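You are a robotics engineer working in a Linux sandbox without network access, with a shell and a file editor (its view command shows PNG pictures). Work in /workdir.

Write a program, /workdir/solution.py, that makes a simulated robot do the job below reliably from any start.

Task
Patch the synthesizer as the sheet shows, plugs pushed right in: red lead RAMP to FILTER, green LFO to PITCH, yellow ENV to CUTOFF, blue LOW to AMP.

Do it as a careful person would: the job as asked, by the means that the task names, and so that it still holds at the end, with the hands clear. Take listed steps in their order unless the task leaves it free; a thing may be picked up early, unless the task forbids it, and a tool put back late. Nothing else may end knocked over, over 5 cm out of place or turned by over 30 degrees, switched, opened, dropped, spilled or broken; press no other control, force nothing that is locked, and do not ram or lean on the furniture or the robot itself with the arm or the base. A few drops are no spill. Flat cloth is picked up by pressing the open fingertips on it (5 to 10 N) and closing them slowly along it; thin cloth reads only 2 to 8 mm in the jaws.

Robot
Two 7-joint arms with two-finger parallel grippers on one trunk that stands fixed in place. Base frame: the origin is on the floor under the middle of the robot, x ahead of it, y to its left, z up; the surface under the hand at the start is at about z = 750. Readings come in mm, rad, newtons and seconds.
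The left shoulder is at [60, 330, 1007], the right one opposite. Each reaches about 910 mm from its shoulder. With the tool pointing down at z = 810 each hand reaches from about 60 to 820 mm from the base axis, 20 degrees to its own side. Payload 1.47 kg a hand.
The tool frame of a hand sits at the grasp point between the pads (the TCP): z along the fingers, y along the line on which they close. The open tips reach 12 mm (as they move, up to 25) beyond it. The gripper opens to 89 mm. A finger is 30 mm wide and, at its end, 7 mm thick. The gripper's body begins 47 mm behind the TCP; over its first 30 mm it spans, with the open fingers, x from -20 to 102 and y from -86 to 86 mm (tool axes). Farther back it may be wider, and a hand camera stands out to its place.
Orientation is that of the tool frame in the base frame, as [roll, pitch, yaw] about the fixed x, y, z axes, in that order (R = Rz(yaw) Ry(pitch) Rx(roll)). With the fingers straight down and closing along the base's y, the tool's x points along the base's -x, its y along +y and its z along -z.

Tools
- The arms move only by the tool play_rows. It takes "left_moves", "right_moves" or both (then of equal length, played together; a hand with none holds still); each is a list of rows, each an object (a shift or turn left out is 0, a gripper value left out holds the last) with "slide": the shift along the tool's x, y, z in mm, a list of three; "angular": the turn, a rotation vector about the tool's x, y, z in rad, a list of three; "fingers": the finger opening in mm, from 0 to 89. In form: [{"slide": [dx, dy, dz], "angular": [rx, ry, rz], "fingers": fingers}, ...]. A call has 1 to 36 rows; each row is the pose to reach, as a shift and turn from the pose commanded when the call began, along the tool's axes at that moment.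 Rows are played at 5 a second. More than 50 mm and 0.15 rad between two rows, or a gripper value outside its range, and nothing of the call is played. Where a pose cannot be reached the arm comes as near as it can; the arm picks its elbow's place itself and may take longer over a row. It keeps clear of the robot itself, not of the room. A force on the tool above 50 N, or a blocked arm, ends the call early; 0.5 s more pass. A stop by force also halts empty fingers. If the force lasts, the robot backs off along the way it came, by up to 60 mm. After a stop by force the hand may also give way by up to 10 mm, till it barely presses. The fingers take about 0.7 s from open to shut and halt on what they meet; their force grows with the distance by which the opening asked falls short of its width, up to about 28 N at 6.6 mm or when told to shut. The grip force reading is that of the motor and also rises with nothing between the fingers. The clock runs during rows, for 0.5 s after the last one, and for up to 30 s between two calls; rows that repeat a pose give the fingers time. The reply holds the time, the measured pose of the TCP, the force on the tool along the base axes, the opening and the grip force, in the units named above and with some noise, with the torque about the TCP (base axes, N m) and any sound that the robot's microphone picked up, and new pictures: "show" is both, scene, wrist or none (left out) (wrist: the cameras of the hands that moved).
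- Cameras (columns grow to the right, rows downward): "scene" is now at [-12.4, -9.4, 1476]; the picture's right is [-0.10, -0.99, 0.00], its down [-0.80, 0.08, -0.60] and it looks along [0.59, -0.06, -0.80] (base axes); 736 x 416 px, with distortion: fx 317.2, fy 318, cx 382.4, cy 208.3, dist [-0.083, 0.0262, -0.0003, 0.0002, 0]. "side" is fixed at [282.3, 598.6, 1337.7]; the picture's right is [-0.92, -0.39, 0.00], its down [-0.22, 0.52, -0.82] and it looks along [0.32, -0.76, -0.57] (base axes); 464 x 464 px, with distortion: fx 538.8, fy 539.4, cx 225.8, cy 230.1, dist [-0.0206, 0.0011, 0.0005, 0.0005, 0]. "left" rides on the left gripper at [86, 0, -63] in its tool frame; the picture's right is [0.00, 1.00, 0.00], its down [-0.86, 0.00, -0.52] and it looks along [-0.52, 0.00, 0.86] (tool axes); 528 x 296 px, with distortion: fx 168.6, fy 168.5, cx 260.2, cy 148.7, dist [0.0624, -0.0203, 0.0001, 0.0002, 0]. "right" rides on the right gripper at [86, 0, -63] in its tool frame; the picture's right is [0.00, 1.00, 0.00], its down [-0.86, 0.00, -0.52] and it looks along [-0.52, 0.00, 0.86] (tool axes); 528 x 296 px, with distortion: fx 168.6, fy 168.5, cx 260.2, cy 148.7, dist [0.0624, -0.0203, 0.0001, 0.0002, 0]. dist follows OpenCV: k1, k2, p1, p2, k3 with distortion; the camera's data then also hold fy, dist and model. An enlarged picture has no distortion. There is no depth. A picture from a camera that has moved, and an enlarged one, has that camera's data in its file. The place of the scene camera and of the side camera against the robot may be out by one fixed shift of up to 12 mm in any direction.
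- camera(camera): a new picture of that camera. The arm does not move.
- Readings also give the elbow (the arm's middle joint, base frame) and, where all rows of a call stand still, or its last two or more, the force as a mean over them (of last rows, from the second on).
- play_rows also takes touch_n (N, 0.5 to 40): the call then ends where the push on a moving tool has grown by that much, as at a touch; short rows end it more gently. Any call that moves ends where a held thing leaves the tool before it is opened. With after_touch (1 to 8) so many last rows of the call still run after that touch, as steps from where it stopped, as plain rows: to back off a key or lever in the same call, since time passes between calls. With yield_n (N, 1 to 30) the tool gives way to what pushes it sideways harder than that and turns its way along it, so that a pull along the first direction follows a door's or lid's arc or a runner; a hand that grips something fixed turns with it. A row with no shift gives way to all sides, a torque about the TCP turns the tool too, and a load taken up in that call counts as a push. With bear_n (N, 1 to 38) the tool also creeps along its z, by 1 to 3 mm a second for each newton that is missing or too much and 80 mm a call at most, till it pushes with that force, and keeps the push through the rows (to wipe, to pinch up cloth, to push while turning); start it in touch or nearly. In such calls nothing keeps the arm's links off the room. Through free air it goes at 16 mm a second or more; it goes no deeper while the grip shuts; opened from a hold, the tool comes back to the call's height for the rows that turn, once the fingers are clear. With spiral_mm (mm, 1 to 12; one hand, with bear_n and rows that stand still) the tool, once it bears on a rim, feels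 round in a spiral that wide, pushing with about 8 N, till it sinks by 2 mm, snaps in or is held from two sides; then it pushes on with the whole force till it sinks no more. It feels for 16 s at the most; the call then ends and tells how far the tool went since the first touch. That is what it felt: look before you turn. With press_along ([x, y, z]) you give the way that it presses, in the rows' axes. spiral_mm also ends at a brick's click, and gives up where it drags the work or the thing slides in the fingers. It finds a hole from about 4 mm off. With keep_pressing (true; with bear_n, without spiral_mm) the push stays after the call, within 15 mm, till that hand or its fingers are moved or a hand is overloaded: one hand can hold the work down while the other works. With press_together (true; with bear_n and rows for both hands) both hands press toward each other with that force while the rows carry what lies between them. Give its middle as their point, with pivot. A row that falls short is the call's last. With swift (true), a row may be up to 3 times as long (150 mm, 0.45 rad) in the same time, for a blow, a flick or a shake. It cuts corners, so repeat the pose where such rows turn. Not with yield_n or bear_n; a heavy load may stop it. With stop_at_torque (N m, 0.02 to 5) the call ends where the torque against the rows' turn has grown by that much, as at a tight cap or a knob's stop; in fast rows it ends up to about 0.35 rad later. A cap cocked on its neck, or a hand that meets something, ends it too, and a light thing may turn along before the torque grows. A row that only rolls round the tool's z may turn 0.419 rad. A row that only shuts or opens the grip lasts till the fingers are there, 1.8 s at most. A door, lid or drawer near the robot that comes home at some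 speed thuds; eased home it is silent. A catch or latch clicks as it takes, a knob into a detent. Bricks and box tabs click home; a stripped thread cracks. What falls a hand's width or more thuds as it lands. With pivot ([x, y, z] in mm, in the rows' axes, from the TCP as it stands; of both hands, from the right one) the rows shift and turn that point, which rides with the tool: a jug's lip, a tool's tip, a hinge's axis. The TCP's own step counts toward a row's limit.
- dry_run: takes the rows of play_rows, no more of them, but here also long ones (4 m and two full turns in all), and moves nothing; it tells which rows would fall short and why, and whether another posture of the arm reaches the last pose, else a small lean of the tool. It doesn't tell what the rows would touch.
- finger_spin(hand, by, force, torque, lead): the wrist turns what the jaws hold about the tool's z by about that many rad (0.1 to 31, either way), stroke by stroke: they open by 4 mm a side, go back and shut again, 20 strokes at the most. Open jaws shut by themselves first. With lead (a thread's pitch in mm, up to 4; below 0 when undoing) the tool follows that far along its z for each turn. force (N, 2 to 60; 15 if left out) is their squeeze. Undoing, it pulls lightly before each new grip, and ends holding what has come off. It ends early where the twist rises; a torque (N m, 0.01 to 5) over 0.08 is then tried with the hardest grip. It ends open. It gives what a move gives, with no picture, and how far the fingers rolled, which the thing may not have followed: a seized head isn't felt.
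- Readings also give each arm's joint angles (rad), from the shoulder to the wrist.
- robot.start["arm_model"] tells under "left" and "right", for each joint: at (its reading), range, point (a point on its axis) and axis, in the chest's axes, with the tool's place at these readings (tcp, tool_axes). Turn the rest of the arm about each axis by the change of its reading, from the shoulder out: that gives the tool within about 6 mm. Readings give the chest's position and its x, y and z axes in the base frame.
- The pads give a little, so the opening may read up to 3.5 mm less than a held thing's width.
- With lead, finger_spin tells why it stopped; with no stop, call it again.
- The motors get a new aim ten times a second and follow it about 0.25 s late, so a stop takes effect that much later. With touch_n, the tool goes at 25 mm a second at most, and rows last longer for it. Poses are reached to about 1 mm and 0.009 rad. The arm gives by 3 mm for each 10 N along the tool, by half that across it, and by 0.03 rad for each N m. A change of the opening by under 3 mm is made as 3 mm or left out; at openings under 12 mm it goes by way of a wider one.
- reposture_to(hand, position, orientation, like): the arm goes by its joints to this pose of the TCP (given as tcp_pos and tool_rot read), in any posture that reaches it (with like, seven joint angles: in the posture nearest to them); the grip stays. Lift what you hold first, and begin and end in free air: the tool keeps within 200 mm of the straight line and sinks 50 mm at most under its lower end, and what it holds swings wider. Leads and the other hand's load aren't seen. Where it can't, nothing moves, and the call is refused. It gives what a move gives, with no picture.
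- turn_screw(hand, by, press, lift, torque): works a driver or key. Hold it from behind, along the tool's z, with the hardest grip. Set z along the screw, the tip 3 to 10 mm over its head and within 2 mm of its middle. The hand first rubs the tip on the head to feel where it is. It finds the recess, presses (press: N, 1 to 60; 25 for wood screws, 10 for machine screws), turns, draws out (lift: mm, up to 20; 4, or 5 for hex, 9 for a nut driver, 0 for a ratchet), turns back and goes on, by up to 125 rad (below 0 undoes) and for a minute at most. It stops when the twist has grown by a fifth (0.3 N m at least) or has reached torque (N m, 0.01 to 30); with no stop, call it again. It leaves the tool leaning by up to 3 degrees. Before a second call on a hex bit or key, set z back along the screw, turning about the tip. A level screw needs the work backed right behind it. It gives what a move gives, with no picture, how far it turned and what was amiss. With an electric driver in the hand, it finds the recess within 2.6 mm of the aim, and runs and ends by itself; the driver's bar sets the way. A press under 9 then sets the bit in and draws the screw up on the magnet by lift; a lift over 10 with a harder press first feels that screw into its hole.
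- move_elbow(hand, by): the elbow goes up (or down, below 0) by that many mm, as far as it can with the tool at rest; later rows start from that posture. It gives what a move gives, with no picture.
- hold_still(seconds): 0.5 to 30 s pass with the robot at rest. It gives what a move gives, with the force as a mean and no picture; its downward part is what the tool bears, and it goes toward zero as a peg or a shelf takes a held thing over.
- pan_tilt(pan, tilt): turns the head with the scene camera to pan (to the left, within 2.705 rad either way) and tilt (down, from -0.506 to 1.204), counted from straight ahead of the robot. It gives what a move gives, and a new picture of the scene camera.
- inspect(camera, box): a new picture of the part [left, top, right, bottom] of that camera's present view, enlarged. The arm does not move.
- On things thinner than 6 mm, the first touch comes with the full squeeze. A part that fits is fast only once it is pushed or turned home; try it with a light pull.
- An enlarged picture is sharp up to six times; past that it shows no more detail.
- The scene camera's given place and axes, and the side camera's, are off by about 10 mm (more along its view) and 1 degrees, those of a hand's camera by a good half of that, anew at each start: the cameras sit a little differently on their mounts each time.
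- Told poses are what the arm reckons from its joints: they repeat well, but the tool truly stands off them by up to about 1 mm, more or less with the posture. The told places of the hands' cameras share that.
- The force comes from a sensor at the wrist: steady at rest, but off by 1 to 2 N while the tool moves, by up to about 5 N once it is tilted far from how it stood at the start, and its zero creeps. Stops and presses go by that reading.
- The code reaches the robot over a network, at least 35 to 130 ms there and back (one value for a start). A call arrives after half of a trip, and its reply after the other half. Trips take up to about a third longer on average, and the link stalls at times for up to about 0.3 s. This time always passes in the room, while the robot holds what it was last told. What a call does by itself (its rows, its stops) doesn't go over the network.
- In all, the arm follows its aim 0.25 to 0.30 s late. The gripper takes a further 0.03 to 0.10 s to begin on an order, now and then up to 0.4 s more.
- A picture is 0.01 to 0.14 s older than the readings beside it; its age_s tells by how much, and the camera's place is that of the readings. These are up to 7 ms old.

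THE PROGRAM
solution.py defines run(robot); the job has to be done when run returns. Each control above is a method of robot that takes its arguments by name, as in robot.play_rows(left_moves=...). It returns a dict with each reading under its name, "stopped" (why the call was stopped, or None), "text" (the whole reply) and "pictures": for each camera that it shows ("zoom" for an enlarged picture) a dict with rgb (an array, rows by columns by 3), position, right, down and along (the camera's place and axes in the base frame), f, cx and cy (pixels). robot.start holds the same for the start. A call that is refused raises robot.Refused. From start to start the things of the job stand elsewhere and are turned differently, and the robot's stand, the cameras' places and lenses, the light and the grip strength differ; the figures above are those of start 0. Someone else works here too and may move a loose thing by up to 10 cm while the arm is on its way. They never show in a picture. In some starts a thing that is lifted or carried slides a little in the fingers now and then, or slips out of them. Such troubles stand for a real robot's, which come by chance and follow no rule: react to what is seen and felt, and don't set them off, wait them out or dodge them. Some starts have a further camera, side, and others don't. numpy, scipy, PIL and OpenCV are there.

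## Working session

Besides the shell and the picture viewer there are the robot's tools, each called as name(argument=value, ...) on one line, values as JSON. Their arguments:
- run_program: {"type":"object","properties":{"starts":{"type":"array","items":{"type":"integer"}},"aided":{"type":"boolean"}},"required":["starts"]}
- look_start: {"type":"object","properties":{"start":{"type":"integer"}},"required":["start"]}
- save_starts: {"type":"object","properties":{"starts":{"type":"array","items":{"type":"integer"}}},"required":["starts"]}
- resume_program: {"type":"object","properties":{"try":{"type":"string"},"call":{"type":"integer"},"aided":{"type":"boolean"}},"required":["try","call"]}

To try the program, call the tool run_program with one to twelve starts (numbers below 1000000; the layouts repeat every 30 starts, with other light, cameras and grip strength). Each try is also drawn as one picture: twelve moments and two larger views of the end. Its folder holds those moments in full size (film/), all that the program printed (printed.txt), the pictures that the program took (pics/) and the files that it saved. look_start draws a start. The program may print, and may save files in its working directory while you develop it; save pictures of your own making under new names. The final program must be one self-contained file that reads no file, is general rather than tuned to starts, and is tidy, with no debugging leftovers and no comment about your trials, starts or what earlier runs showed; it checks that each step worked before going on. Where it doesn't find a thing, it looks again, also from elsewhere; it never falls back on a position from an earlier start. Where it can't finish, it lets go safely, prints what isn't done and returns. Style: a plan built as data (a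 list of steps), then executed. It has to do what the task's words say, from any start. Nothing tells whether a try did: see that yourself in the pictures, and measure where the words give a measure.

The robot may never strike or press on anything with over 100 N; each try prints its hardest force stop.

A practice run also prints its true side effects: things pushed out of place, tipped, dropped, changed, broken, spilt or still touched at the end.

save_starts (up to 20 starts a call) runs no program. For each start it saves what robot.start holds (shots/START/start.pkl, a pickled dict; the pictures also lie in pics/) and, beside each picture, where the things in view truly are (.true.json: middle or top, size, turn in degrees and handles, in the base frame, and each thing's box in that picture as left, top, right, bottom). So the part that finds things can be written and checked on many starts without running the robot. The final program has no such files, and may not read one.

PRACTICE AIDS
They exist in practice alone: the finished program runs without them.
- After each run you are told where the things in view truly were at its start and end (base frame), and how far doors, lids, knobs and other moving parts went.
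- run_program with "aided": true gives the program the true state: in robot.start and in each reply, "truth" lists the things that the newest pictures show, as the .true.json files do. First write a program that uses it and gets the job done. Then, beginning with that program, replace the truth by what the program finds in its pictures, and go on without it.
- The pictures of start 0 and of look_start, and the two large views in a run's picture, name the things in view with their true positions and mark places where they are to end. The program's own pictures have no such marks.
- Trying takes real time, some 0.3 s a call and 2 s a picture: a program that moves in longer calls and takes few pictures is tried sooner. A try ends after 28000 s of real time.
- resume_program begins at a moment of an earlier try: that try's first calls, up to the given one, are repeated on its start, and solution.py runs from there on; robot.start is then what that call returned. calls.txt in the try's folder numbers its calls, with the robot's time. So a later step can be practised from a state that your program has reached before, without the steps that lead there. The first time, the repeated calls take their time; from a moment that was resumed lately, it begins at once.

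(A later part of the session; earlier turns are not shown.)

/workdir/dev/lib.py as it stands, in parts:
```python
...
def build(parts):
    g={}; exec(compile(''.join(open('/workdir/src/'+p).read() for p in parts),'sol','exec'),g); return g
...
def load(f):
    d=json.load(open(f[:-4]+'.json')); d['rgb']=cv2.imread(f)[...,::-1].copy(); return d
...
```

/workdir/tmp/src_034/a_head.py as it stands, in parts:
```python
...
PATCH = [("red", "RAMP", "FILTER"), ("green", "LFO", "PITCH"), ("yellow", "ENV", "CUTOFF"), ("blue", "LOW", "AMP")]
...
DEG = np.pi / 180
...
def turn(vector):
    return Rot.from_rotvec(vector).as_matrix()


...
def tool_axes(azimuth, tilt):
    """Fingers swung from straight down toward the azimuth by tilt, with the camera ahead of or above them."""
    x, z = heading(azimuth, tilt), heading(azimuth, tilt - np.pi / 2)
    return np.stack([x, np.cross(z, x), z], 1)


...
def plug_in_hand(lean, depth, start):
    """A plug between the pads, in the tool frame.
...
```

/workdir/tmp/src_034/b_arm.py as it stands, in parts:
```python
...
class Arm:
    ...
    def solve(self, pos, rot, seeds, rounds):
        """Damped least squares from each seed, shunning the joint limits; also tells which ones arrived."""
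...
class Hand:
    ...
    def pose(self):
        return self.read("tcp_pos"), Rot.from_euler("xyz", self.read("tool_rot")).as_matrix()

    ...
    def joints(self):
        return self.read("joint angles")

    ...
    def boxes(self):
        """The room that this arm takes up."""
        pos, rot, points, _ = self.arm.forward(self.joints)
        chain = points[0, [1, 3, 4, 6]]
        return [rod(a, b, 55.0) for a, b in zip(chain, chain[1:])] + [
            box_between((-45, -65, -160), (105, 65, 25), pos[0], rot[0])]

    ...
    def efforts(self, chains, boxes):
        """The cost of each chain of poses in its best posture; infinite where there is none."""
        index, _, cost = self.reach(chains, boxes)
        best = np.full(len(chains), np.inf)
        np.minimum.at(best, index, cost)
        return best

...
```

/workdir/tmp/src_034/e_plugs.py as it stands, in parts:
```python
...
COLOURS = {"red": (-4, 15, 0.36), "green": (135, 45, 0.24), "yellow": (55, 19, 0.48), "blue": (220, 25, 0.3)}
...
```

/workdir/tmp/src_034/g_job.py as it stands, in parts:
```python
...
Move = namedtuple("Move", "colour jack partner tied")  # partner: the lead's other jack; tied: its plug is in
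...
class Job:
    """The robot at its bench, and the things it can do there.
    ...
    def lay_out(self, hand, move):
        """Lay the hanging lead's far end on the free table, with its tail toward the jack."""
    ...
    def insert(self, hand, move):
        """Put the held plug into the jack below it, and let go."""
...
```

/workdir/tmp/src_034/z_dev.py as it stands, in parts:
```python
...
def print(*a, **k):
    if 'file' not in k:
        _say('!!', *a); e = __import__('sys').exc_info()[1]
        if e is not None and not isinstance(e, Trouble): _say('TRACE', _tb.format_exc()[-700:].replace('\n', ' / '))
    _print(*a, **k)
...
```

run_program(starts=[1026,1027,1028,1029,1030,1031,1032,1033,1034,1035,1036,1037])

```text
start 1026: the program ran to its end; ended at 818 s after 353 calls; force stops 0; side effects: none; picture: runs/035_start1026/film.png
truly, at the start (base frame, mm): red patch lead middle [593.0, 251.0, 753.0]; red plug middle [462.0, 240.0, 757.0], turned 104.0 degrees; red plug middle [473.0, 199.0, 757.0], turned 104.0 degrees; green patch lead middle [694.0, 230.0, 755.0]; green plug middle [561.0, 251.0, 757.0], turned 90.0 degrees; green plug middle [567.0, 207.0, 757.0], turned 88.0 degrees; yellow patch lead middle [758.0, -165.0, 760.0]; yellow plug middle [662.0, -151.0, 757.0], turned 77.0 degrees; yellow plug middle [652.0, -193.0, 757.0], turned 77.0 degrees; blue patch lead middle [669.0, -241.0, 753.0]; blue plug middle [539.0, -265.0, 757.0], turned 109.0 degrees; blue plug middle [553.0, -305.0, 757.0], turned 109.0 degrees; synthesizer level knob middle [662.0, -75.0, 814.0], turned to 135.0 degrees (shut 0.0, open 270.0); synthesizer decay knob middle [664.0, -19.0, 814.0], turned to 135.0 degrees (shut 0.0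, open 270.0); patch synthesizer middle [608.0, 10.0, 779.0], turned -91.0 degrees; synthesizer speed knob middle [665.0, 37.0, 814.0], turned to 135.0 degrees (shut 0.0, open 270.0)
truly, at the end (base frame, mm): red patch lead middle [602.0, 56.0, 929.0]; red plug middle [561.0, 56.0, 813.0], turned -3.0 degrees; red plug middle [610.0, 100.0, 813.0], turned 53.0 degrees; green patch lead middle [624.0, 54.0, 920.0]; green plug middle [608.0, 10.0, 813.0], turned 24.0 degrees; green plug middle [562.0, 101.0, 813.0], turned 18.0 degrees; yellow patch lead middle [564.0, 5.0, 877.0]; yellow plug middle [559.0, -34.0, 813.0], turned 162.0 degrees; yellow plug middle [607.0, -35.0, 813.0], turned -133.0 degrees; blue patch lead middle [602.0, -15.0, 885.0]; blue plug middle [559.0, -79.0, 813.0], turned -172.0 degrees; blue plug middle [606.0, -80.0, 813.0], turned -102.0 degrees
truly, parts that move: synthesizer level knob turns from 0 (shut) to 270 (open) degrees: 135 at the start, 135 to 135 on the way, 135 at the end; synthesizer decay knob turns from 0 (shut) to 270 (open) degrees: 135 at the start, 135 to 135 on the way, 135 at the end; synthesizer speed knob turns from 0 (shut) to 270 (open) degrees: 135 at the start, 135 to 135 on the way, 135 at the end; synthesizer tune knob turns from 0 (shut) to 270 (open) degrees: 135 at the start, 135 to 135 on the way, 135 at the end
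The synthesizer is patched.

start 1027: the program ran to its end; ended at 721 s after 338 calls; force stops 0; side effects: none; picture: runs/035_start1027/film.png
truly, at the start (base frame, mm): red patch lead middle [505.0, 252.0, 753.0]; red plug middle [378.0, 215.0, 757.0], turned 115.0 degrees; red plug middle [396.0, 177.0, 757.0], turned 115.0 degrees; green patch lead middle [715.0, 144.0, 753.0]; green plug middle [590.0, 183.0, 757.0], turned 81.0 degrees; green plug middle [583.0, 142.0, 757.0], turned 81.0 degrees; yellow patch lead middle [516.0, -129.0, 753.0]; yellow plug middle [393.0, -83.0, 757.0], turned 79.0 degrees; yellow plug middle [384.0, -124.0, 757.0], turned 79.0 degrees; blue patch lead middle [548.0, -207.0, 753.0]; blue plug middle [417.0, -201.0, 757.0], turned 97.0 degrees; blue plug middle [421.0, -242.0, 757.0], turned 97.0 degrees; synthesizer tune knob middle [621.0, 63.0, 814.0], turned to 135.0 degrees (shut 0.0, open 270.0); synthesizer speed knob middle [624.0, 8.0, 814.0], turned to 135.0 degrees (shut 0.0, open 270.0); patch synthesizer middle [570.0, -23.0, 779.0], turned -87.0 degrees; synthesizer level knob middle [630.0, -104.0, 814.0], turned to 135.0 degrees (shut 0.0, open 270.0)
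truly, at the end (base frame, mm): red patch lead middle [525.0, 111.0, 827.0]; red plug middle [564.0, 68.0, 813.0], turned -67.0 degrees; red plug middle [518.0, 20.0, 813.0], turned 3.0 degrees; green patch lead middle [591.0, 31.0, 914.0]; green plug middle [516.0, 65.0, 813.0], turned -7.0 degrees; green plug middle [568.0, -22.0, 813.0], turned 160.0 degrees; yellow patch lead middle [587.0, -41.0, 912.0]; yellow plug middle [571.0, -67.0, 813.0], turned 124.0 degrees; yellow plug middle [523.0, -70.0, 813.0], turned -165.0 degrees; blue patch lead middle [558.0, -45.0, 885.0]; blue plug middle [525.0, -115.0, 813.0], turned -166.0 degrees; blue plug middle [573.0, -112.0, 813.0], turned -105.0 degrees
truly, parts that move: synthesizer tune knob turns from 0 (shut) to 270 (open) degrees: 135 at the start, 135 to 135 on the way, 135 at the end; synthesizer speed knob turns from 0 (shut) to 270 (open) degrees: 135 at the start, 135 to 135 on the way, 135 at the end; synthesizer level knob turns from 0 (shut) to 270 (open) degrees: 135 at the start, 135 to 135 on the way, 135 at the end; synthesizer decay knob turns from 0 (shut) to 270 (open) degrees: 135 at the start, 135 to 135 on the way, 135 at the end
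The synthesizer is patched.

start 1028: the program ran to its end; ended at 752 s after 330 calls; force stops 0; side effects: none; picture: runs/035_start1028/film.png
truly, at the start (base frame, mm): red patch lead middle [724.0, 246.0, 753.0]; red plug middle [594.0, 226.0, 757.0], turned 108.0 degrees; red plug middle [607.0, 186.0, 757.0], turned 108.0 degrees; green patch lead middle [622.0, 122.0, 753.0]; green plug middle [497.0, 164.0, 757.0], turned 80.0 degrees; green plug middle [490.0, 123.0, 757.0], turned 80.0 degrees; yellow patch lead middle [675.0, -263.0, 753.0]; yellow plug middle [549.0, -242.0, 757.0], turned 91.0 degrees; yellow plug middle [550.0, -284.0, 757.0], turned 91.0 degrees; blue patch lead middle [702.0, -391.0, 753.0]; blue plug middle [626.0, -339.0, 757.0], turned 61.0 degrees; blue plug middle [605.0, -375.0, 757.0], turned 61.0 degrees; synthesizer tune knob middle [583.0, 10.0, 814.0], turned to 135.0 degrees (shut 0.0, open 270.0); synthesizer speed knob middle [586.0, -46.0, 814.0], turned to 135.0 degrees (shut 0.0, open 270.0); patch synthesizer middle [531.0, -76.0, 779.0], turned -88.0 degrees; synthesizer level knob middle [590.0, -158.0, 814.0], turned to 135.0 degrees (shut 0.0, open 270.0)
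truly, at the end (base frame, mm): red patch lead middle [548.0, -64.0, 878.0]; red plug middle [481.0, -33.0, 813.0], turned 0.0 degrees; red plug middle [527.0, 14.0, 813.0], turned 50.0 degrees; green patch lead middle [505.0, -76.0, 846.0]; green plug middle [479.0, 12.0, 813.0], turned -9.0 degrees; green plug middle [531.0, -76.0, 813.0], turned 174.0 degrees; yellow patch lead middle [508.0, -59.0, 890.0]; yellow plug middle [533.0, -121.0, 813.0], turned 130.0 degrees; yellow plug middle [485.0, -123.0, 813.0], turned -175.0 degrees; blue patch lead middle [537.0, -174.0, 876.0]; blue plug middle [487.0, -168.0, 813.0], turned -167.0 degrees; blue plug middle [535.0, -166.0, 812.0], turned -57.0 degrees; synthesizer level knob middle [590.0, -158.0, 814.0], turned to 135.0 degrees (shut 0.0, open 270.0)
truly, parts that move: synthesizer tune knob turns from 0 (shut) to 270 (open) degrees: 135 at the start, 135 to 135 on the way, 135 at the end; synthesizer speed knob turns from 0 (shut) to 270 (open) degrees: 135 at the start, 135 to 135 on the way, 135 at the end; synthesizer level knob turns from 0 (shut) to 270 (open) degrees: 135 at the start, 135 to 135 on the way, 135 at the end; synthesizer decay knob turns from 0 (shut) to 270 (open) degrees: 135 at the start, 135 to 135 on the way, 135 at the end
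The synthesizer is patched.

start 1029: the program ran to its end; ended at 735 s after 331 calls; force stops 0; side effects: none; picture: runs/035_start1029/film.png
truly, at the start (base frame, mm): red patch lead middle [598.0, 424.0, 753.0]; red plug middle [471.0, 391.0, 757.0], turned 114.0 degrees; red plug middle [488.0, 352.0, 757.0], turned 114.0 degrees; green patch lead middle [593.0, 344.0, 753.0]; green plug middle [476.0, 285.0, 757.0], turned 126.0 degrees; green plug middle [501.0, 251.0, 757.0], turned 126.0 degrees; yellow patch lead middle [551.0, -27.0, 753.0]; yellow plug middle [422.0, -6.0, 757.0], turned 90.0 degrees; yellow plug middle [421.0, -48.0, 757.0], turned 90.0 degrees; blue patch lead middle [625.0, -139.0, 753.0]; blue plug middle [493.0, -136.0, 757.0], turned 98.0 degrees; blue plug middle [499.0, -178.0, 757.0], turned 98.0 degrees; synthesizer level knob middle [649.0, -12.0, 814.0], turned to 135.0 degrees (shut 0.0, open 270.0); synthesizer decay knob middle [651.0, 44.0, 814.0], turned to 135.0 degrees (shut 0.0, open 270.0); synthesizer tune knob middle [656.0, 156.0, 814.0], turned to 135.0 degrees (shut 0.0, open 270.0); patch synthesizer middle [597.0, 75.0, 779.0], turned -93.0 degrees
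truly, at the end (base frame, mm): red patch lead middle [620.0, 129.0, 913.0]; red plug middle [550.0, 123.0, 813.0], turned 0.0 degrees; red plug middle [600.0, 166.0, 813.0], turned 48.0 degrees; green patch lead middle [628.0, 113.0, 909.0]; green plug middle [552.0, 168.0, 813.0], turned 9.0 degrees; green plug middle [596.0, 76.0, 813.0], turned 148.0 degrees; yellow patch lead middle [587.0, 94.0, 899.0]; yellow plug middle [546.0, 33.0, 813.0], turned -172.0 degrees; yellow plug middle [594.0, 31.0, 813.0], turned -117.0 degrees; blue patch lead middle [593.0, 50.0, 887.0]; blue plug middle [544.0, -12.0, 813.0], turned -167.0 degrees; blue plug middle [592.0, -14.0, 813.0], turned -110.0 degrees
truly, parts that move: synthesizer level knob turns from 0 (shut) to 270 (open) degrees: 135 at the start, 135 to 135 on the way, 135 at the end; synthesizer decay knob turns from 0 (shut) to 270 (open) degrees: 135 at the start, 135 to 135 on the way, 135 at the end; synthesizer tune knob turns from 0 (shut) to 270 (open) degrees: 135 at the start, 135 to 135 on the way, 135 at the end; synthesizer speed knob turns from 0 (shut) to 270 (open) degrees: 135 at the start, 135 to 135 on the way, 135 at the end
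The synthesizer is patched.

start 1030: the program ran to its end; ended at 721 s after 323 calls; force stops 0; side effects: none; picture: runs/035_start1030/film.png
truly, at the start (base frame, mm): red patch lead middle [690.0, 247.0, 753.0]; red plug middle [572.0, 305.0, 757.0], turned 73.0 degrees; red plug middle [560.0, 265.0, 757.0], turned 73.0 degrees; green patch lead middle [561.0, 132.0, 753.0]; green plug middle [437.0, 174.0, 757.0], turned 80.0 degrees; green plug middle [430.0, 133.0, 757.0], turned 80.0 degrees; yellow patch lead middle [683.0, -207.0, 753.0]; yellow plug middle [562.0, -188.0, 757.0], turned 101.0 degrees; yellow plug middle [570.0, -229.0, 757.0], turned 101.0 degrees; blue patch lead middle [583.0, -369.0, 753.0]; blue plug middle [466.0, -311.0, 757.0], turned 73.0 degrees; blue plug middle [453.0, -351.0, 757.0], turned 73.0 degrees; synthesizer level knob middle [629.0, -110.0, 814.0], turned to 135.0 degrees (shut 0.0, open 270.0); synthesizer decay knob middle [630.0, -55.0, 814.0], turned to 135.0 degrees (shut 0.0, open 270.0); patch synthesizer middle [575.0, -25.0, 779.0], turned -92.0 degrees; synthesizer speed knob middle [632.0, 1.0, 814.0], turned to 135.0 degrees (shut 0.0, open 270.0)
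truly, at the end (base frame, mm): red patch lead middle [593.0, -13.0, 858.0]; red plug middle [529.0, 22.0, 813.0], turned 3.0 degrees; red plug middle [578.0, 65.0, 813.0], turned 115.0 degrees; green patch lead middle [594.0, -9.0, 911.0]; green plug middle [530.0, 67.0, 813.0], turned -3.0 degrees; green plug middle [575.0, -25.0, 813.0], turned 174.0 degrees; yellow patch lead middle [553.0, -18.0, 895.0]; yellow plug middle [574.0, -70.0, 813.0], turned 117.0 degrees; yellow plug middle [526.0, -68.0, 813.0], turned -170.0 degrees; blue patch lead middle [551.0, -48.0, 894.0]; blue plug middle [573.0, -115.0, 813.0], turned 124.0 degrees; blue plug middle [525.0, -113.0, 813.0], turned -173.0 degrees
truly, parts that move: synthesizer level knob turns from 0 (shut) to 270 (open) degrees: 135 at the start, 135 to 135 on the way, 135 at the end; synthesizer decay knob turns from 0 (shut) to 270 (open) degrees: 135 at the start, 135 to 135 on the way, 135 at the end; synthesizer speed knob turns from 0 (shut) to 270 (open) degrees: 135 at the start, 135 to 135 on the way, 135 at the end; synthesizer tune knob turns from 0 (shut) to 270 (open) degrees: 135 at the start, 135 to 135 on the way, 135 at the end
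The synthesizer is patched.

start 1031: the program ran to its end; ended at 717 s after 322 calls; force stops 0; side effects: none; picture: runs/035_start1031/film.png
truly, at the start (base frame, mm): red patch lead middle [712.0, 278.0, 753.0]; red plug middle [582.0, 259.0, 757.0], turned 107.0 degrees; red plug middle [595.0, 219.0, 757.0], turned 107.0 degrees; green patch lead middle [799.0, 139.0, 753.0]; green plug middle [671.0, 171.0, 757.0], turned 85.0 degrees; green plug middle [668.0, 129.0, 757.0], turned 85.0 degrees; yellow patch lead middle [685.0, -209.0, 754.0]; yellow plug middle [555.0, -191.0, 757.0], turned 92.0 degrees; yellow plug middle [554.0, -221.0, 757.0], turned 88.0 degrees; blue patch lead middle [705.0, -251.0, 754.0]; blue plug middle [577.0, -280.0, 757.0], turned 108.0 degrees; blue plug middle [593.0, -319.0, 757.0], turned 113.0 degrees; synthesizer level knob middle [678.0, -122.0, 814.0], turned to 135.0 degrees (shut 0.0, open 270.0); patch synthesizer middle [626.0, -35.0, 779.0], turned -93.0 degrees; synthesizer decay knob middle [681.0, -66.0, 814.0], turned to 135.0 degrees (shut 0.0, open 270.0); synthesizer speed knob middle [684.0, -10.0, 814.0], turned to 135.0 degrees (shut 0.0, open 270.0)
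truly, at the end (base frame, mm): red patch lead middle [649.0, -16.0, 889.0]; red plug middle [631.0, 55.0, 813.0], turned -96.0 degrees; red plug middle [581.0, 13.0, 813.0], turned -2.0 degrees; green patch lead middle [658.0, 16.0, 913.0]; green plug middle [583.0, 58.0, 813.0], turned 11.0 degrees; green plug middle [626.0, -35.0, 813.0], turned 152.0 degrees; yellow patch lead middle [603.0, -10.0, 888.0]; yellow plug middle [624.0, -80.0, 813.0], turned 108.0 degrees; yellow plug middle [576.0, -77.0, 813.0], turned 177.0 degrees; blue patch lead middle [592.0, -57.0, 894.0]; blue plug middle [621.0, -125.0, 813.0], turned 122.0 degrees; blue plug middle [573.0, -122.0, 813.0], turned -120.0 degrees
truly, parts that move: synthesizer level knob turns from 0 (shut) to 270 (open) degrees: 135 at the start, 135 to 135 on the way, 135 at the end; synthesizer decay knob turns from 0 (shut) to 270 (open) degrees: 135 at the start, 135 to 135 on the way, 135 at the end; synthesizer speed knob turns from 0 (shut) to 270 (open) degrees: 135 at the start, 135 to 135 on the way, 135 at the end; synthesizer tune knob turns from 0 (shut) to 270 (open) degrees: 135 at the start, 135 to 135 on the way, 135 at the end
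The synthesizer is patched.

start 1032: the program ran to its end; ended at 761 s after 332 calls; force stops 0; side effects: none; picture: runs/035_start1032/film.png
truly, at the start (base frame, mm): red patch lead middle [554.0, 142.0, 753.0]; red plug middle [457.0, 228.0, 757.0], turned 62.0 degrees; red plug middle [433.0, 195.0, 757.0], turned 57.0 degrees; green patch lead middle [587.0, 100.0, 755.0]; green plug middle [460.0, 138.0, 757.0], turned 80.0 degrees; green plug middle [457.0, 97.0, 757.0], turned 82.0 degrees; yellow patch lead middle [545.0, -347.0, 759.0]; yellow plug middle [445.0, -263.0, 757.0], turned 59.0 degrees; yellow plug middle [423.0, -299.0, 757.0], turned 59.0 degrees; blue patch lead middle [661.0, -281.0, 753.0]; blue plug middle [545.0, -343.0, 757.0], turned 127.0 degrees; blue plug middle [571.0, -376.0, 757.0], turned 127.0 degrees; synthesizer tune knob middle [614.0, 9.0, 814.0], turned to 135.0 degrees (shut 0.0, open 270.0); synthesizer level knob middle [605.0, -159.0, 814.0], turned to 135.0 degrees (shut 0.0, open 270.0); synthesizer speed knob middle [611.0, -47.0, 814.0], turned to 135.0 degrees (shut 0.0, open 270.0); patch synthesizer middle [554.0, -72.0, 779.0], turned -93.0 degrees
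truly, at the end (base frame, mm): red patch lead middle [563.0, -65.0, 884.0]; red plug middle [509.0, -25.0, 813.0], turned 7.0 degrees; red plug middle [559.0, 17.0, 813.0], turned 54.0 degrees; green patch lead middle [531.0, -75.0, 847.0]; green plug middle [511.0, 20.0, 813.0], turned -17.0 degrees; green plug middle [554.0, -72.0, 813.0], turned 141.0 degrees; yellow patch lead middle [545.0, -50.0, 879.0]; yellow plug middle [504.0, -115.0, 813.0], turned -173.0 degrees; yellow plug middle [552.0, -117.0, 813.0], turned -86.0 degrees; blue patch lead middle [542.0, -99.0, 896.0]; blue plug middle [501.0, -160.0, 813.0], turned -168.0 degrees; blue plug middle [549.0, -162.0, 813.0], turned -103.0 degrees
truly, parts that move: synthesizer tune knob turns from 0 (shut) to 270 (open) degrees: 135 at the start, 135 to 135 on the way, 135 at the end; synthesizer level knob turns from 0 (shut) to 270 (open) degrees: 135 at the start, 135 to 135 on the way, 135 at the end; synthesizer speed knob turns from 0 (shut) to 270 (open) degrees: 135 at the start, 135 to 135 on the way, 135 at the end; synthesizer decay knob turns from 0 (shut) to 270 (open) degrees: 135 at the start, 135 to 135 on the way, 135 at the end
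The synthesizer is patched.

start 1033: the program ran to its end; ended at 1308 s after 535 calls; force stops 0; side effects: none; picture: runs/035_start1033/film.png
truly, at the start (base frame, mm): red patch lead middle [699.0, 147.0, 753.0]; red plug middle [591.0, 222.0, 757.0], turned 65.0 degrees; red plug middle [573.0, 184.0, 757.0], turned 65.0 degrees; green patch lead middle [539.0, 77.0, 762.0]; green plug middle [425.0, 126.0, 757.0], turned 72.0 degrees; green plug middle [411.0, 84.0, 757.0], turned 72.0 degrees; yellow patch lead middle [701.0, -260.0, 753.0]; yellow plug middle [587.0, -247.0, 757.0], turned 102.0 degrees; yellow plug middle [595.0, -288.0, 757.0], turned 102.0 degrees; blue patch lead middle [621.0, -320.0, 753.0]; blue plug middle [492.0, -317.0, 757.0], turned 126.0 degrees; blue plug middle [517.0, -351.0, 757.0], turned 126.0 degrees; synthesizer level knob middle [563.0, -163.0, 814.0], turned to 135.0 degrees (shut 0.0, open 270.0); synthesizer decay knob middle [560.0, -107.0, 814.0], turned to 135.0 degrees (shut 0.0, open 270.0); synthesizer tune knob middle [555.0, 5.0, 814.0], turned to 135.0 degrees (shut 0.0, open 270.0); patch synthesizer middle [503.0, -82.0, 779.0], turned -87.0 degrees
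truly, at the end (base frame, mm): red patch lead middle [527.0, -60.0, 854.0]; red plug middle [499.0, 8.0, 813.0], turned -51.0 degrees; red plug middle [453.0, -39.0, 813.0], turned -4.0 degrees; green patch lead middle [491.0, -79.0, 840.0]; green plug middle [451.0, 6.0, 813.0], turned -20.0 degrees; green plug middle [503.0, -82.0, 813.0], turned -34.0 degrees; yellow patch lead middle [490.0, 238.0, 756.0]; yellow plug middle [403.0, 202.0, 757.0], turned -4.0 degrees; yellow plug middle [508.0, 147.0, 757.0], turned -58.0 degrees; blue patch lead middle [621.0, -320.0, 753.0]; blue plug middle [492.0, -317.0, 757.0], turned 126.0 degrees; blue plug middle [517.0, -351.0, 757.0], turned 126.0 degrees; synthesizer level knob middle [563.0, -163.0, 814.0], turned to 135.0 degrees (shut 0.0, open 270.0)
truly, parts that move: synthesizer level knob turns from 0 (shut) to 270 (open) degrees: 135 at the start, 135 to 135 on the way, 135 at the end; synthesizer decay knob turns from 0 (shut) to 270 (open) degrees: 135 at the start, 135 to 135 on the way, 135 at the end; synthesizer tune knob turns from 0 (shut) to 270 (open) degrees: 135 at the start, 135 to 135 on the way, 135 at the end; synthesizer speed knob turns from 0 (shut) to 270 (open) degrees: 135 at the start, 135 to 135 on the way, 135 at the end
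push a yellow plug into CUTOFF: the yellow plug did not snap into CUTOFF
push a yellow plug into CUTOFF: the left hand cannot reach its goal
push a yellow plug into CUTOFF: the left hand cannot reach its goal
push a yellow plug into CUTOFF: the left hand cannot reach its goal
push a yellow plug into CUTOFF: the left hand cannot reach its goal
push a yellow plug into CUTOFF: the left hand cannot reach its goal
push a yellow plug into CUTOFF: the left hand cannot reach its goal
push a yellow plug into CUTOFF: the left hand cannot reach its goal
push a yellow plug into CUTOFF: the right arm was refused every way to its goal
push a yellow plug into CUTOFF: the left hand cannot reach its goal
push a yellow plug into CUTOFF: the left hand cannot reach its goal
Not done: push a yellow plug into CUTOFF; push a yellow plug into ENV; push a blue plug into AMP; push a blue plug into LOW

start 1034: the program ran to its end; ended at 950 s after 406 calls; force stops 0; side effects: none; picture: runs/035_start1034/film.png
truly, at the start (base frame, mm): red patch lead middle [706.0, 242.0, 754.0]; red plug middle [598.0, 317.0, 757.0], turned 64.0 degrees; red plug middle [580.0, 280.0, 757.0], turned 65.0 degrees; green patch lead middle [736.0, 203.0, 754.0]; green plug middle [608.0, 230.0, 757.0], turned 87.0 degrees; green plug middle [605.0, 189.0, 757.0], turned 87.0 degrees; yellow patch lead middle [557.0, -127.0, 755.0]; yellow plug middle [454.0, -62.0, 757.0], turned 111.0 degrees; yellow plug middle [469.0, -101.0, 757.0], turned 111.0 degrees; blue patch lead middle [596.0, -183.0, 753.0]; blue plug middle [465.0, -195.0, 757.0], turned 105.0 degrees; blue plug middle [476.0, -236.0, 757.0], turned 105.0 degrees; synthesizer tune knob middle [668.0, 113.0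, 814.0], turned to 135.0 degrees (shut 0.0, open 270.0); synthesizer level knob middle [670.0, -55.0, 814.0], turned to 135.0 degrees (shut 0.0, open 270.0); synthesizer speed knob middle [668.0, 57.0, 814.0], turned to 135.0 degrees (shut 0.0, open 270.0); patch synthesizer middle [613.0, 28.0, 779.0], turned -89.0 degrees
truly, at the end (base frame, mm): red patch lead middle [636.0, 52.0, 885.0]; red plug middle [563.0, 73.0, 813.0], turned 9.0 degrees; red plug middle [611.0, 118.0, 813.0], turned 129.0 degrees; green patch lead middle [638.0, 82.0, 913.0]; green plug middle [563.0, 118.0, 813.0], turned 10.0 degrees; green plug middle [612.0, 28.0, 813.0], turned 170.0 degrees; yellow patch lead middle [581.0, 16.0, 850.0]; yellow plug middle [613.0, -17.0, 813.0], turned 56.0 degrees; yellow plug middle [565.0, -17.0, 813.0], turned -177.0 degrees; blue patch lead middle [603.0, 3.0, 891.0]; blue plug middle [565.0, -62.0, 813.0], turned -164.0 degrees; blue plug middle [613.0, -62.0, 813.0], turned -108.0 degrees
truly, parts that move: synthesizer tune knob turns from 0 (shut) to 270 (open) degrees: 135 at the start, 135 to 135 on the way, 135 at the end; synthesizer level knob turns from 0 (shut) to 270 (open) degrees: 135 at the start, 135 to 135 on the way, 135 at the end; synthesizer speed knob turns from 0 (shut) to 270 (open) degrees: 135 at the start, 135 to 135 on the way, 135 at the end; synthesizer decay knob turns from 0 (shut) to 270 (open) degrees: 135 at the start, 135 to 135 on the way, 135 at the end
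push a red plug into RAMP: the lead slipped out of the left hand
The synthesizer is patched.

start 1035: the program ran to its end; ended at 749 s after 318 calls; force stops 0; side effects: none; picture: runs/035_start1035/film.png
truly, at the start (base frame, mm): red patch lead middle [765.0, 300.0, 753.0]; red plug middle [642.0, 252.0, 757.0], turned 120.0 degrees; red plug middle [664.0, 216.0, 757.0], turned 120.0 degrees; green patch lead middle [741.0, 117.0, 753.0]; green plug middle [610.0, 121.0, 757.0], turned 97.0 degrees; green plug middle [615.0, 80.0, 757.0], turned 97.0 degrees; yellow patch lead middle [636.0, -250.0, 753.0]; yellow plug middle [509.0, -216.0, 757.0], turned 84.0 degrees; yellow plug middle [505.0, -258.0, 757.0], turned 84.0 degrees; blue patch lead middle [795.0, -438.0, 753.0]; blue plug middle [694.0, -353.0, 757.0], turned 59.0 degrees; blue plug middle [672.0, -389.0, 757.0], turned 59.0 degrees; synthesizer tune knob middle [734.0, 0.0, 814.0], turned to 135.0 degrees (shut 0.0, open 270.0); synthesizer level knob middle [728.0, -168.0, 814.0], turned to 135.0 degrees (shut 0.0, open 270.0); patch synthesizer middle [675.0, -82.0, 779.0], turned -92.0 degrees
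truly, at the end (base frame, mm): red patch lead middle [694.0, -24.0, 919.0]; red plug middle [629.0, -36.0, 813.0], turned 9.0 degrees; red plug middle [678.0, 8.0, 813.0], turned 41.0 degrees; green patch lead middle [704.0, -42.0, 914.0]; green plug middle [630.0, 9.0, 813.0], turned 14.0 degrees; green plug middle [675.0, -82.0, 813.0], turned 152.0 degrees; yellow patch lead middle [656.0, -60.0, 893.0]; yellow plug middle [674.0, -127.0, 813.0], turned 116.0 degrees; yellow plug middle [626.0, -126.0, 813.0], turned -174.0 degrees; blue patch lead middle [646.0, -104.0, 893.0]; blue plug middle [672.0, -172.0, 813.0], turned 128.0 degrees; blue plug middle [624.0, -170.0, 813.0], turned -170.0 degrees
truly, parts that move: synthesizer tune knob turns from 0 (shut) to 270 (open) degrees: 135 at the start, 135 to 135 on the way, 135 at the end; synthesizer level knob turns from 0 (shut) to 270 (open) degrees: 135 at the start, 135 to 135 on the way, 135 at the end; synthesizer speed knob turns from 0 (shut) to 270 (open) degrees: 135 at the start, 135 to 135 on the way, 135 at the end; synthesizer decay knob turns from 0 (shut) to 270 (open) degrees: 135 at the start, 135 to 135 on the way, 135 at the end
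The synthesizer is patched.

start 1036: the program ran to its end; ended at 1012 s after 441 calls; force stops 0; side effects: none; picture: runs/035_start1036/film.png
truly, at the start (base frame, mm): red patch lead middle [824.0, 201.0, 753.0]; red plug middle [736.0, 299.0, 757.0], turned 52.0 degrees; red plug middle [710.0, 266.0, 757.0], turned 52.0 degrees; green patch lead middle [775.0, 126.0, 753.0]; green plug middle [657.0, 184.0, 757.0], turned 73.0 degrees; green plug middle [644.0, 144.0, 757.0], turned 73.0 degrees; yellow patch lead middle [757.0, -214.0, 753.0]; yellow plug middle [626.0, -199.0, 757.0], turned 93.0 degrees; yellow plug middle [628.0, -241.0, 757.0], turned 94.0 degrees; blue patch lead middle [611.0, -258.0, 753.0]; blue plug middle [481.0, -275.0, 757.0], turned 107.0 degrees; blue plug middle [493.0, -315.0, 757.0], turned 107.0 degrees; synthesizer level knob middle [699.0, -103.0, 814.0], turned to 135.0 degrees (shut 0.0, open 270.0); patch synthesizer middle [632.0, -28.0, 779.0], turned -82.0 degrees; synthesizer decay knob middle [691.0, -48.0, 814.0], turned to 135.0 degrees (shut 0.0, open 270.0); synthesizer tune knob middle [675.0, 63.0, 814.0], turned to 135.0 degrees (shut 0.0, open 270.0)
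truly, at the end (base frame, mm): red patch lead middle [655.0, 0.0, 854.0]; red plug middle [619.0, 61.0, 813.0], turned -80.0 degrees; red plug middle [578.0, 9.0, 813.0], turned 115.0 degrees; green patch lead middle [655.0, 31.0, 907.0]; green plug middle [572.0, 54.0, 813.0], turned 10.0 degrees; green plug middle [632.0, -28.0, 813.0], turned 174.0 degrees; yellow patch lead middle [683.0, -74.0, 843.0]; yellow plug middle [591.0, -80.0, 813.0], turned 25.0 degrees; yellow plug middle [638.0, -73.0, 813.0], turned -131.0 degrees; blue patch lead middle [618.0, -53.0, 889.0]; blue plug middle [645.0, -117.0, 813.0], turned 92.0 degrees; blue plug middle [597.0, -124.0, 813.0], turned 176.0 degrees
truly, parts that move: synthesizer level knob turns from 0 (shut) to 270 (open) degrees: 135 at the start, 135 to 135 on the way, 135 at the end; synthesizer decay knob turns from 0 (shut) to 270 (open) degrees: 135 at the start, 135 to 135 on the way, 135 at the end; synthesizer tune knob turns from 0 (shut) to 270 (open) degrees: 135 at the start, 135 to 135 on the way, 135 at the end; synthesizer speed knob turns from 0 (shut) to 270 (open) degrees: 135 at the start, 135 to 135 on the way, 135 at the end
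push a yellow plug into CUTOFF: a finger came down on something beside the plug
push a yellow plug into CUTOFF: the lead slipped out of the right hand
push a yellow plug into CUTOFF: there is no room for the fingers round the yellow plug
push a yellow plug into CUTOFF: the lead slipped out of the right hand
The synthesizer is patched.

start 1037: the program ran to its end; ended at 779 s after 334 calls; force stops 0; side effects: none; picture: runs/035_start1037/film.png
truly, at the start (base frame, mm): red patch lead middle [621.0, 180.0, 753.0]; red plug middle [490.0, 178.0, 757.0], turned 100.0 degrees; red plug middle [497.0, 137.0, 757.0], turned 100.0 degrees; green patch lead middle [649.0, 30.0, 753.0]; green plug middle [517.0, 39.0, 758.0], turned 96.0 degrees; green plug middle [522.0, -3.0, 758.0], turned 95.0 degrees; yellow patch lead middle [594.0, -134.0, 801.0]; yellow plug middle [492.0, -164.0, 757.0], turned 106.0 degrees; yellow plug middle [504.0, -205.0, 757.0], turned 106.0 degrees; blue patch lead middle [709.0, -273.0, 753.0]; blue plug middle [590.0, -329.0, 757.0], turned 125.0 degrees; blue plug middle [614.0, -364.0, 757.0], turned 125.0 degrees; synthesizer level knob middle [741.0, -159.0, 814.0], turned to 135.0 degrees (shut 0.0, open 270.0); patch synthesizer middle [684.0, -76.0, 779.0], turned -89.0 degrees; synthesizer decay knob middle [740.0, -103.0, 814.0], turned to 135.0 degrees (shut 0.0, open 270.0); synthesizer speed knob middle [739.0, -47.0, 814.0], turned to 135.0 degrees (shut 0.0, open 270.0)
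truly, at the end (base frame, mm): red patch lead middle [629.0, -35.0, 834.0]; red plug middle [682.0, 14.0, 813.0], turned -91.0 degrees; red plug middle [634.0, -32.0, 813.0], turned 14.0 degrees; green patch lead middle [694.0, -51.0, 923.0]; green plug middle [634.0, 13.0, 813.0], turned 23.0 degrees; green plug middle [683.0, -77.0, 813.0], turned 157.0 degrees; yellow patch lead middle [596.0, -109.0, 879.0]; yellow plug middle [683.0, -122.0, 813.0], turned 124.0 degrees; yellow plug middle [636.0, -122.0, 813.0], turned 116.0 degrees; blue patch lead middle [626.0, -107.0, 886.0]; blue plug middle [684.0, -167.0, 813.0], turned 111.0 degrees; blue plug middle [636.0, -167.0, 813.0], turned -171.0 degrees
truly, parts that move: synthesizer level knob turns from 0 (shut) to 270 (open) degrees: 135 at the start, 135 to 135 on the way, 135 at the end; synthesizer decay knob turns from 0 (shut) to 270 (open) degrees: 135 at the start, 135 to 135 on the way, 135 at the end; synthesizer speed knob turns from 0 (shut) to 270 (open) degrees: 135 at the start, 135 to 135 on the way, 135 at the end; synthesizer tune knob turns from 0 (shut) to 270 (open) degrees: 135 at the start, 135 to 135 on the way, 135 at the end
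The synthesizer is patched.
```

```bash
cd /workdir; cp solution.py tmp/sol_035.py; rm -rf tmp/src_035; cp -r src tmp/src_035; cat tmp/p.py; sed -n '170,330p' runs/035_start1033/calls.txt | awk '{printf "%s:%s ", $1, substr($4,1,4)}'; echo; ls runs/035_start1033/pics | grep png | tr '\n' ' ' | cut -c1-2500
```

```text
import sys,glob,os; sys.path.insert(0,'/workdir/dev')
from lib import *
# usage: p.py cols scale run:a-b,c   (picture numbers of a clean run)
cols,sc=int(sys.argv[1]),float(sys.argv[2]); ims=[]
for a in sys.argv[3:]:
    run,sel=a.split(':'); d='/workdir/runs/'+run.replace('_','_start')
    ins=[l.split() for l in open(d+'/calls.txt') if 'inspect' in l]
    fs=sorted(glob.glob(d+'/pics/*zoom*.png'))
    for k,f in enumerate(fs):
        n=int(ins[k][0]); ok=False
        for s in sel.split(','):
            if s==str(n) or ('-' in s and int(s.split('-')[0])<=n<=int(s.split('-')[1])): ok=True
        if ok:
            im=cv2.imread(f); k=sc*528/im.shape[1]; im=cv2.resize(im,(int(528*sc),int(296*sc)),interpolation=cv2.INTER_AREA if k<1 else cv2.INTER_CUBIC)
            cv2.putText(im,f"{run[4:]}:{n}",(3,13),0,.45,(0,255,255)); ims.append(im)
tile(ims,cols)
170:play 171:play 172:play 173:play 174:play 175:play 176:repo 177:play 178:insp 179:insp 180:repo 181:play 182:insp 183:play 184:insp 185:play 186:play 187:play 188:insp 189:play 190:play 191:play 192:play 193:play 194:play 195:play 196:play 197:repo 198:repo 199:play 200:play 201:play 202:play 203:repo 204:play 205:insp 206:insp 207:play 208:play 209:play 210:play 211:play 212:play 213:play 214:play 215:play 216:play 217:play 218:play 219:play 220:play 221:play 222:repo 223:play 224:play 225:play 226:play 227:play 228:play 229:repo 230:play 231:insp 232:insp 233:repo 234:play 235:insp 236:play 237:repo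 238:play 239:insp 240:insp 241:repo 242:repo 243:play 244:insp 245:play 246:insp 247:play 248:play 249:play 250:insp 251:play 252:play 253:play 254:play 255:play 256:play 257:play 258:play 259:repo 260:play 261:play 262:play 263:play 264:play 265:play 266:repo 267:play 268:insp 269:insp 270:repo 271:repo 272:play 273:insp 274:play 275:insp 276:play 277:play 278:play 279:insp 280:play 281:play 282:play 283:play 284:play 285:play 286:play 287:play 288:repo 289:play 290:play 291:play 292:play 293:play 294:play 295:repo 296:play 297:insp 298:insp 299:repo 300:repo 301:play 302:insp 303:play 304:insp 305:play 306:play 307:play 308:insp 309:play 310:play 311:play 312:play 313:play 314:play 315:play 316:play 317:repo 318:play 319:play 320:play 321:play 322:play 323:play 324:repo 325:play 326:insp 327:insp 328:repo 329:repo 330:play 
000_left.png 000_right.png 000_scene.png 000_side.png 010_scene.png 011_zoom.png 012_zoom.png 016_zoom.png 019_zoom.png 023_zoom.png 031_zoom.png 034_zoom.png 038_zoom.png 043_zoom.png 044_zoom.png 048_zoom.png 050_zoom.png 055_zoom.png 078_zoom.png 079_zoom.png 095_zoom.png 096_zoom.png 100_zoom.png 102_zoom.png 107_zoom.png 117_zoom.png 118_zoom.png 134_zoom.png 135_zoom.png 138_zoom.png 140_zoom.png 145_zoom.png 164_zoom.png 165_zoom.png 179_zoom.png 180_zoom.png 184_zoom.png 186_zoom.png 191_zoom.png 200_zoom.png 201_zoom.png 215_zoom.png 216_zoom.png 219_zoom.png 221_zoom.png 225_zoom.png 244_zoom.png 245_zoom.png 273_zoom.png 274_zoom.png 278_zoom.png 282_zoom.png 283_zoom.png 287_zoom.png 289_zoom.png 293_zoom.png 313_zoom.png 314_zoom.png 318_zoom.png 320_zoom.png 325_zoom.png 344_zoom.png 345_zoom.png 349_zoom.png 351_zoom.png 355_zoom.png 375_zoom.png 376_zoom.png 380_zoom.png 382_zoom.png 386_zoom.png 406_zoom.png 407_zoom.png 411_zoom.png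 413_zoom.png 417_zoom.png 436_zoom.png 437_zoom.png 440_zoom.png 442_zoom.png 446_zoom.png 466_zoom.png 467_zoom.png 471_zoom.png 473_zoom.png 477_zoom.png 496_zoom.png 497_zoom.png 501_zoom.png 503_zoom.png 510_zoom.png 534_zoom.png 535_zoom.png 538_zoom.png 540_zoom.png 544_zoom.png 563_zoom.png 564_zoom.png 567_zoom.png 569_zoom.png 574_zoom.png 592_zoom.png 593_zoom.png 
```

View /workdir/runs/035_start1033/film.png

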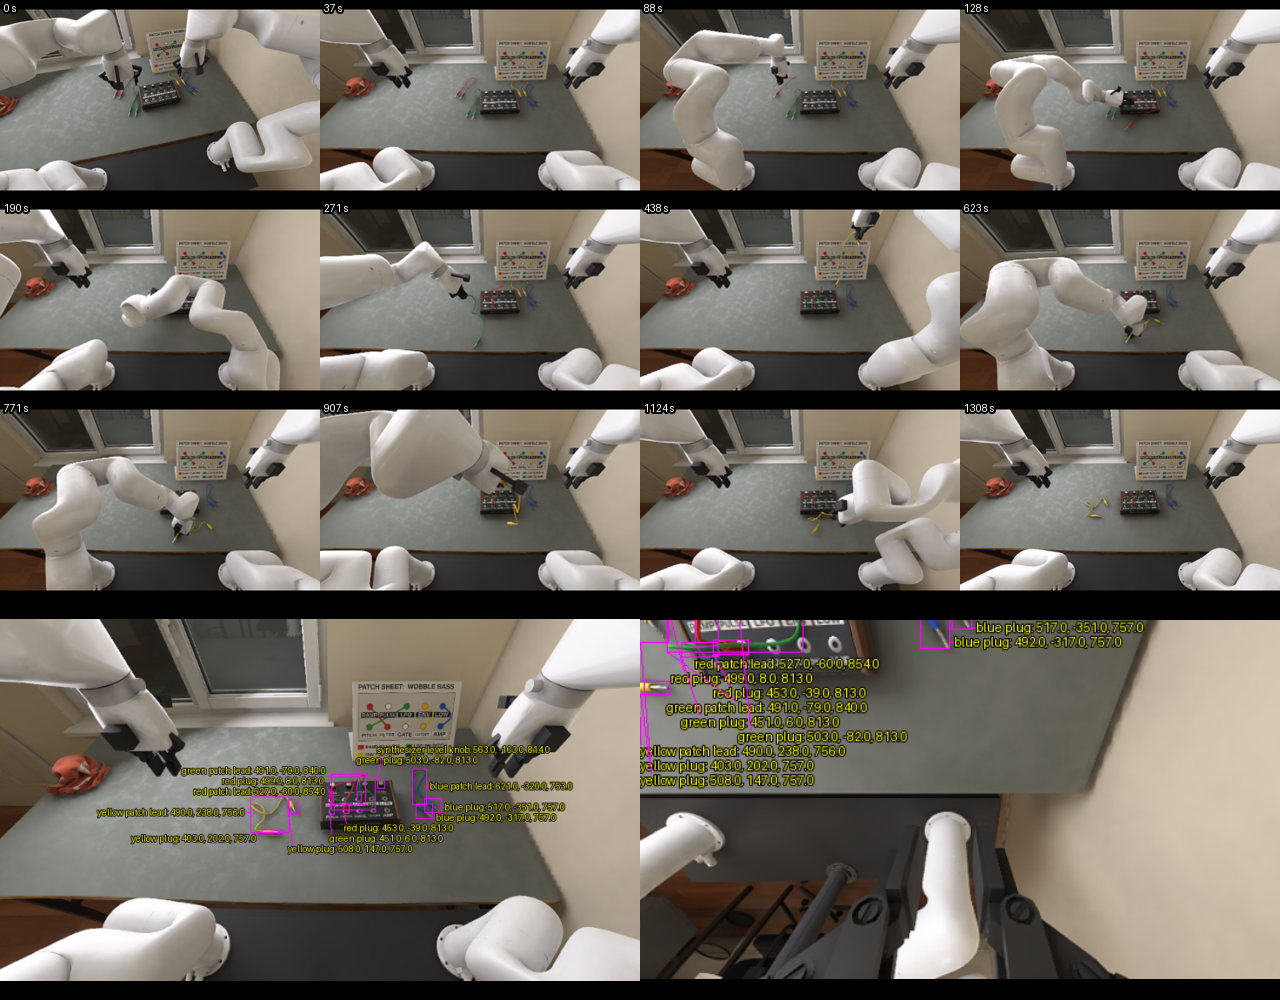

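View /workdir/tmp/m.png

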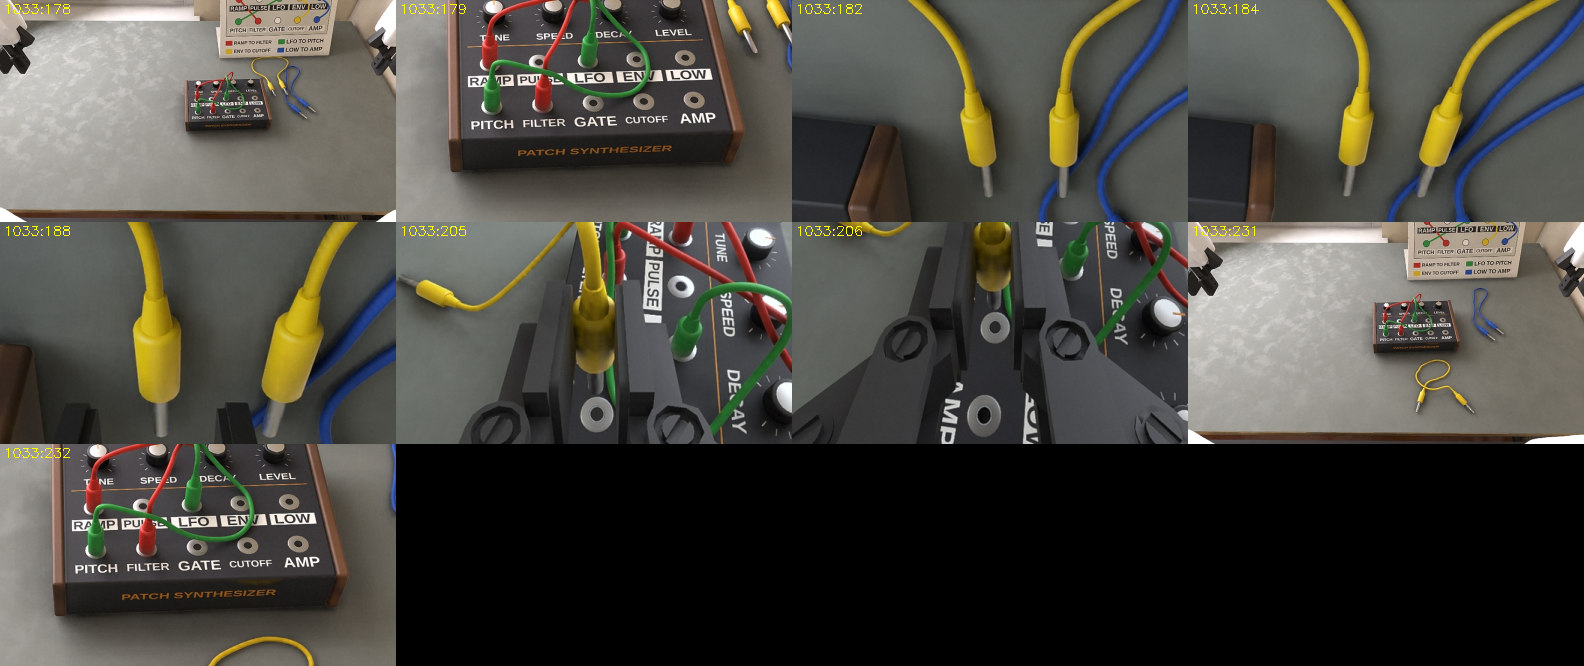

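```bash
cd /workdir; cat > tmp/reachlay.py <<'E'
import os; os.environ['OMP_NUM_THREADS']='1'; os.environ['OPENBLAS_NUM_THREADS']='1'
import sys; sys.path.insert(0,'/workdir/dev')
from lib import *
G=build(['a_head.py','b_arm.py','c_view.py','d_panel.py','e_plugs.py','f_bench.py','g_job.py']); globals().update({k:v for k,v in G.items() if k!='run'})
S=pickle.load(open('/workdir/shots/0/start.pkl','rb'))
class R:
    start=S
    class Refused(Exception): pass
class Stop(Exception): pass
def one(pose):
    out=[]
    for (colour,back,front) in PATCH:
      for hi in (0,1):
        j=Job(R()); b=j.bench; b.panel.pose=np.array(pose); b.edge,b.wall=np.array(pose[:2])-(335,540)
        b.sheet=(np.array([pose[0]+220,pose[1]-150,750]),turn([0,27*DEG,0])); b.cords={c:cKDTree(np.array([[2000.,0]])) for c in COLOURS}
        for c,p,q in PATCH:
            if c==colour: break
            b.seated[p]=b.seated[q]=c
        for h in j.hands:
            q,ok=h.arm.solve(np.array([340.,h.sign*345,1130]),tool_axes(0,0),h.joints[None],30); j.link.now[h.side+'_joint angles']=q[0]
        h=j.hands[hi]; h.held=plug_in_hand(9*DEG,6,5); m=Move(colour,front,back,False)
        def go(hand,chains,costs,extra):
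            e=hand.efforts(chains,j.boxes(hand))+costs; k=e.argmin(); c=chains[k]
            out.append(f"{front[:3]}{h.side[0]} {np.isfinite(e).sum():2}/{len(e)} {e.min():4.1f}"); raise Stop
        j.go=go
        try: j.lay_out(h,m)
        except Stop: pass
        except Trouble as t: out.append(f'{front[:3]}{h.side[0]} none')
    return str(pose[:2])+' '+' | '.join(out)
if __name__=='__main__':
    from multiprocessing import Pool
    with Pool(2) as P:
        for r in P.imap(one,[(503,-82,.05),(500,-140,0),(500,0,-.1),(500,80,.1),(540,-139,.03),(560,60,-.1),(600,-120,.1),(690,-130,-.1),(690,80,.1)]): print(r)
E
python3 tmp/reachlay.py
```

```text
(503, -82) FILl 14/39  0.3 | FILr  6/39  2.3 | PITl 18/39  1.0 | PITr  5/39  4.3 | CUTl  1/39  7.9 | CUTr 13/39  1.3 | AMPl  0/39  inf | AMPr 13/39  1.3
(500, -140) FILl 14/39 -0.2 | FILr  9/39  1.1 | PITl 14/39  0.8 | PITr  6/39  2.7 | CUTl  0/39  inf | CUTr 12/39  2.4 | AMPl  0/33  inf | AMPr 11/33  2.8
(500, 0) FILl 18/39 -0.6 | FILr  1/39  5.8 | PITl 13/39  1.7 | PITr  0/39  inf | CUTl  5/39  3.1 | CUTr 13/39  1.6 | AMPl  3/39  4.8 | AMPr 13/39  0.5
(500, 80) FILl 15/39  0.4 | FILr  0/39  inf | PITl 15/39  2.1 | PITr  0/39  inf | CUTl  8/39  1.7 | CUTr 13/39 -0.6 | AMPl  6/39  1.8 | AMPr 15/39 -0.7
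(540, -139) FILl 14/39 -0.5 | FILr 14/39  0.3 | PITl 18/39  0.6 | PITr 12/39  1.3 | CUTl  0/39  inf | CUTr 16/39  0.9 | AMPl  0/39  inf | AMPr 17/39  1.1
(560, 60) FILl 19/39 -0.4 | FILr  3/39  4.2 | PITl 19/39  0.5 | PITr  1/39  6.1 | CUTl 15/39  0.3 | CUTr 18/39 -0.0 | AMPl 10/39  0.9 | AMPr 24/39 -0.8
(600, -120) FILl 22/39 -0.7 | FILr 23/39 -0.6 | PITl 26/39  0.3 | PITr 18/39  0.5 | CUTl  2/39  3.9 | CUTr 28/39 -0.5 | AMPl  3/39  3.9 | AMPr 26/39 -0.4
(690, -130) FILl 35/39 -0.9 | FILr 38/39  0.3 | PITl 37/39  0.0 | PITr 34/39  0.4 | CUTl 25/39  2.5 | CUTr 39/39 -0.2 | AMPl 22/39  2.5 | AMPr 38/39 -0.9
(690, 80) FILl 39/39 -0.9 | FILr 30/39  0.9 | PITl 39/39  0.0 | PITr 21/39  2.2 | CUTl 36/39  0.3 | CUTr 36/39 -0.8 | AMPl 29/39  0.2 | AMPr 36/39 -0.8
```

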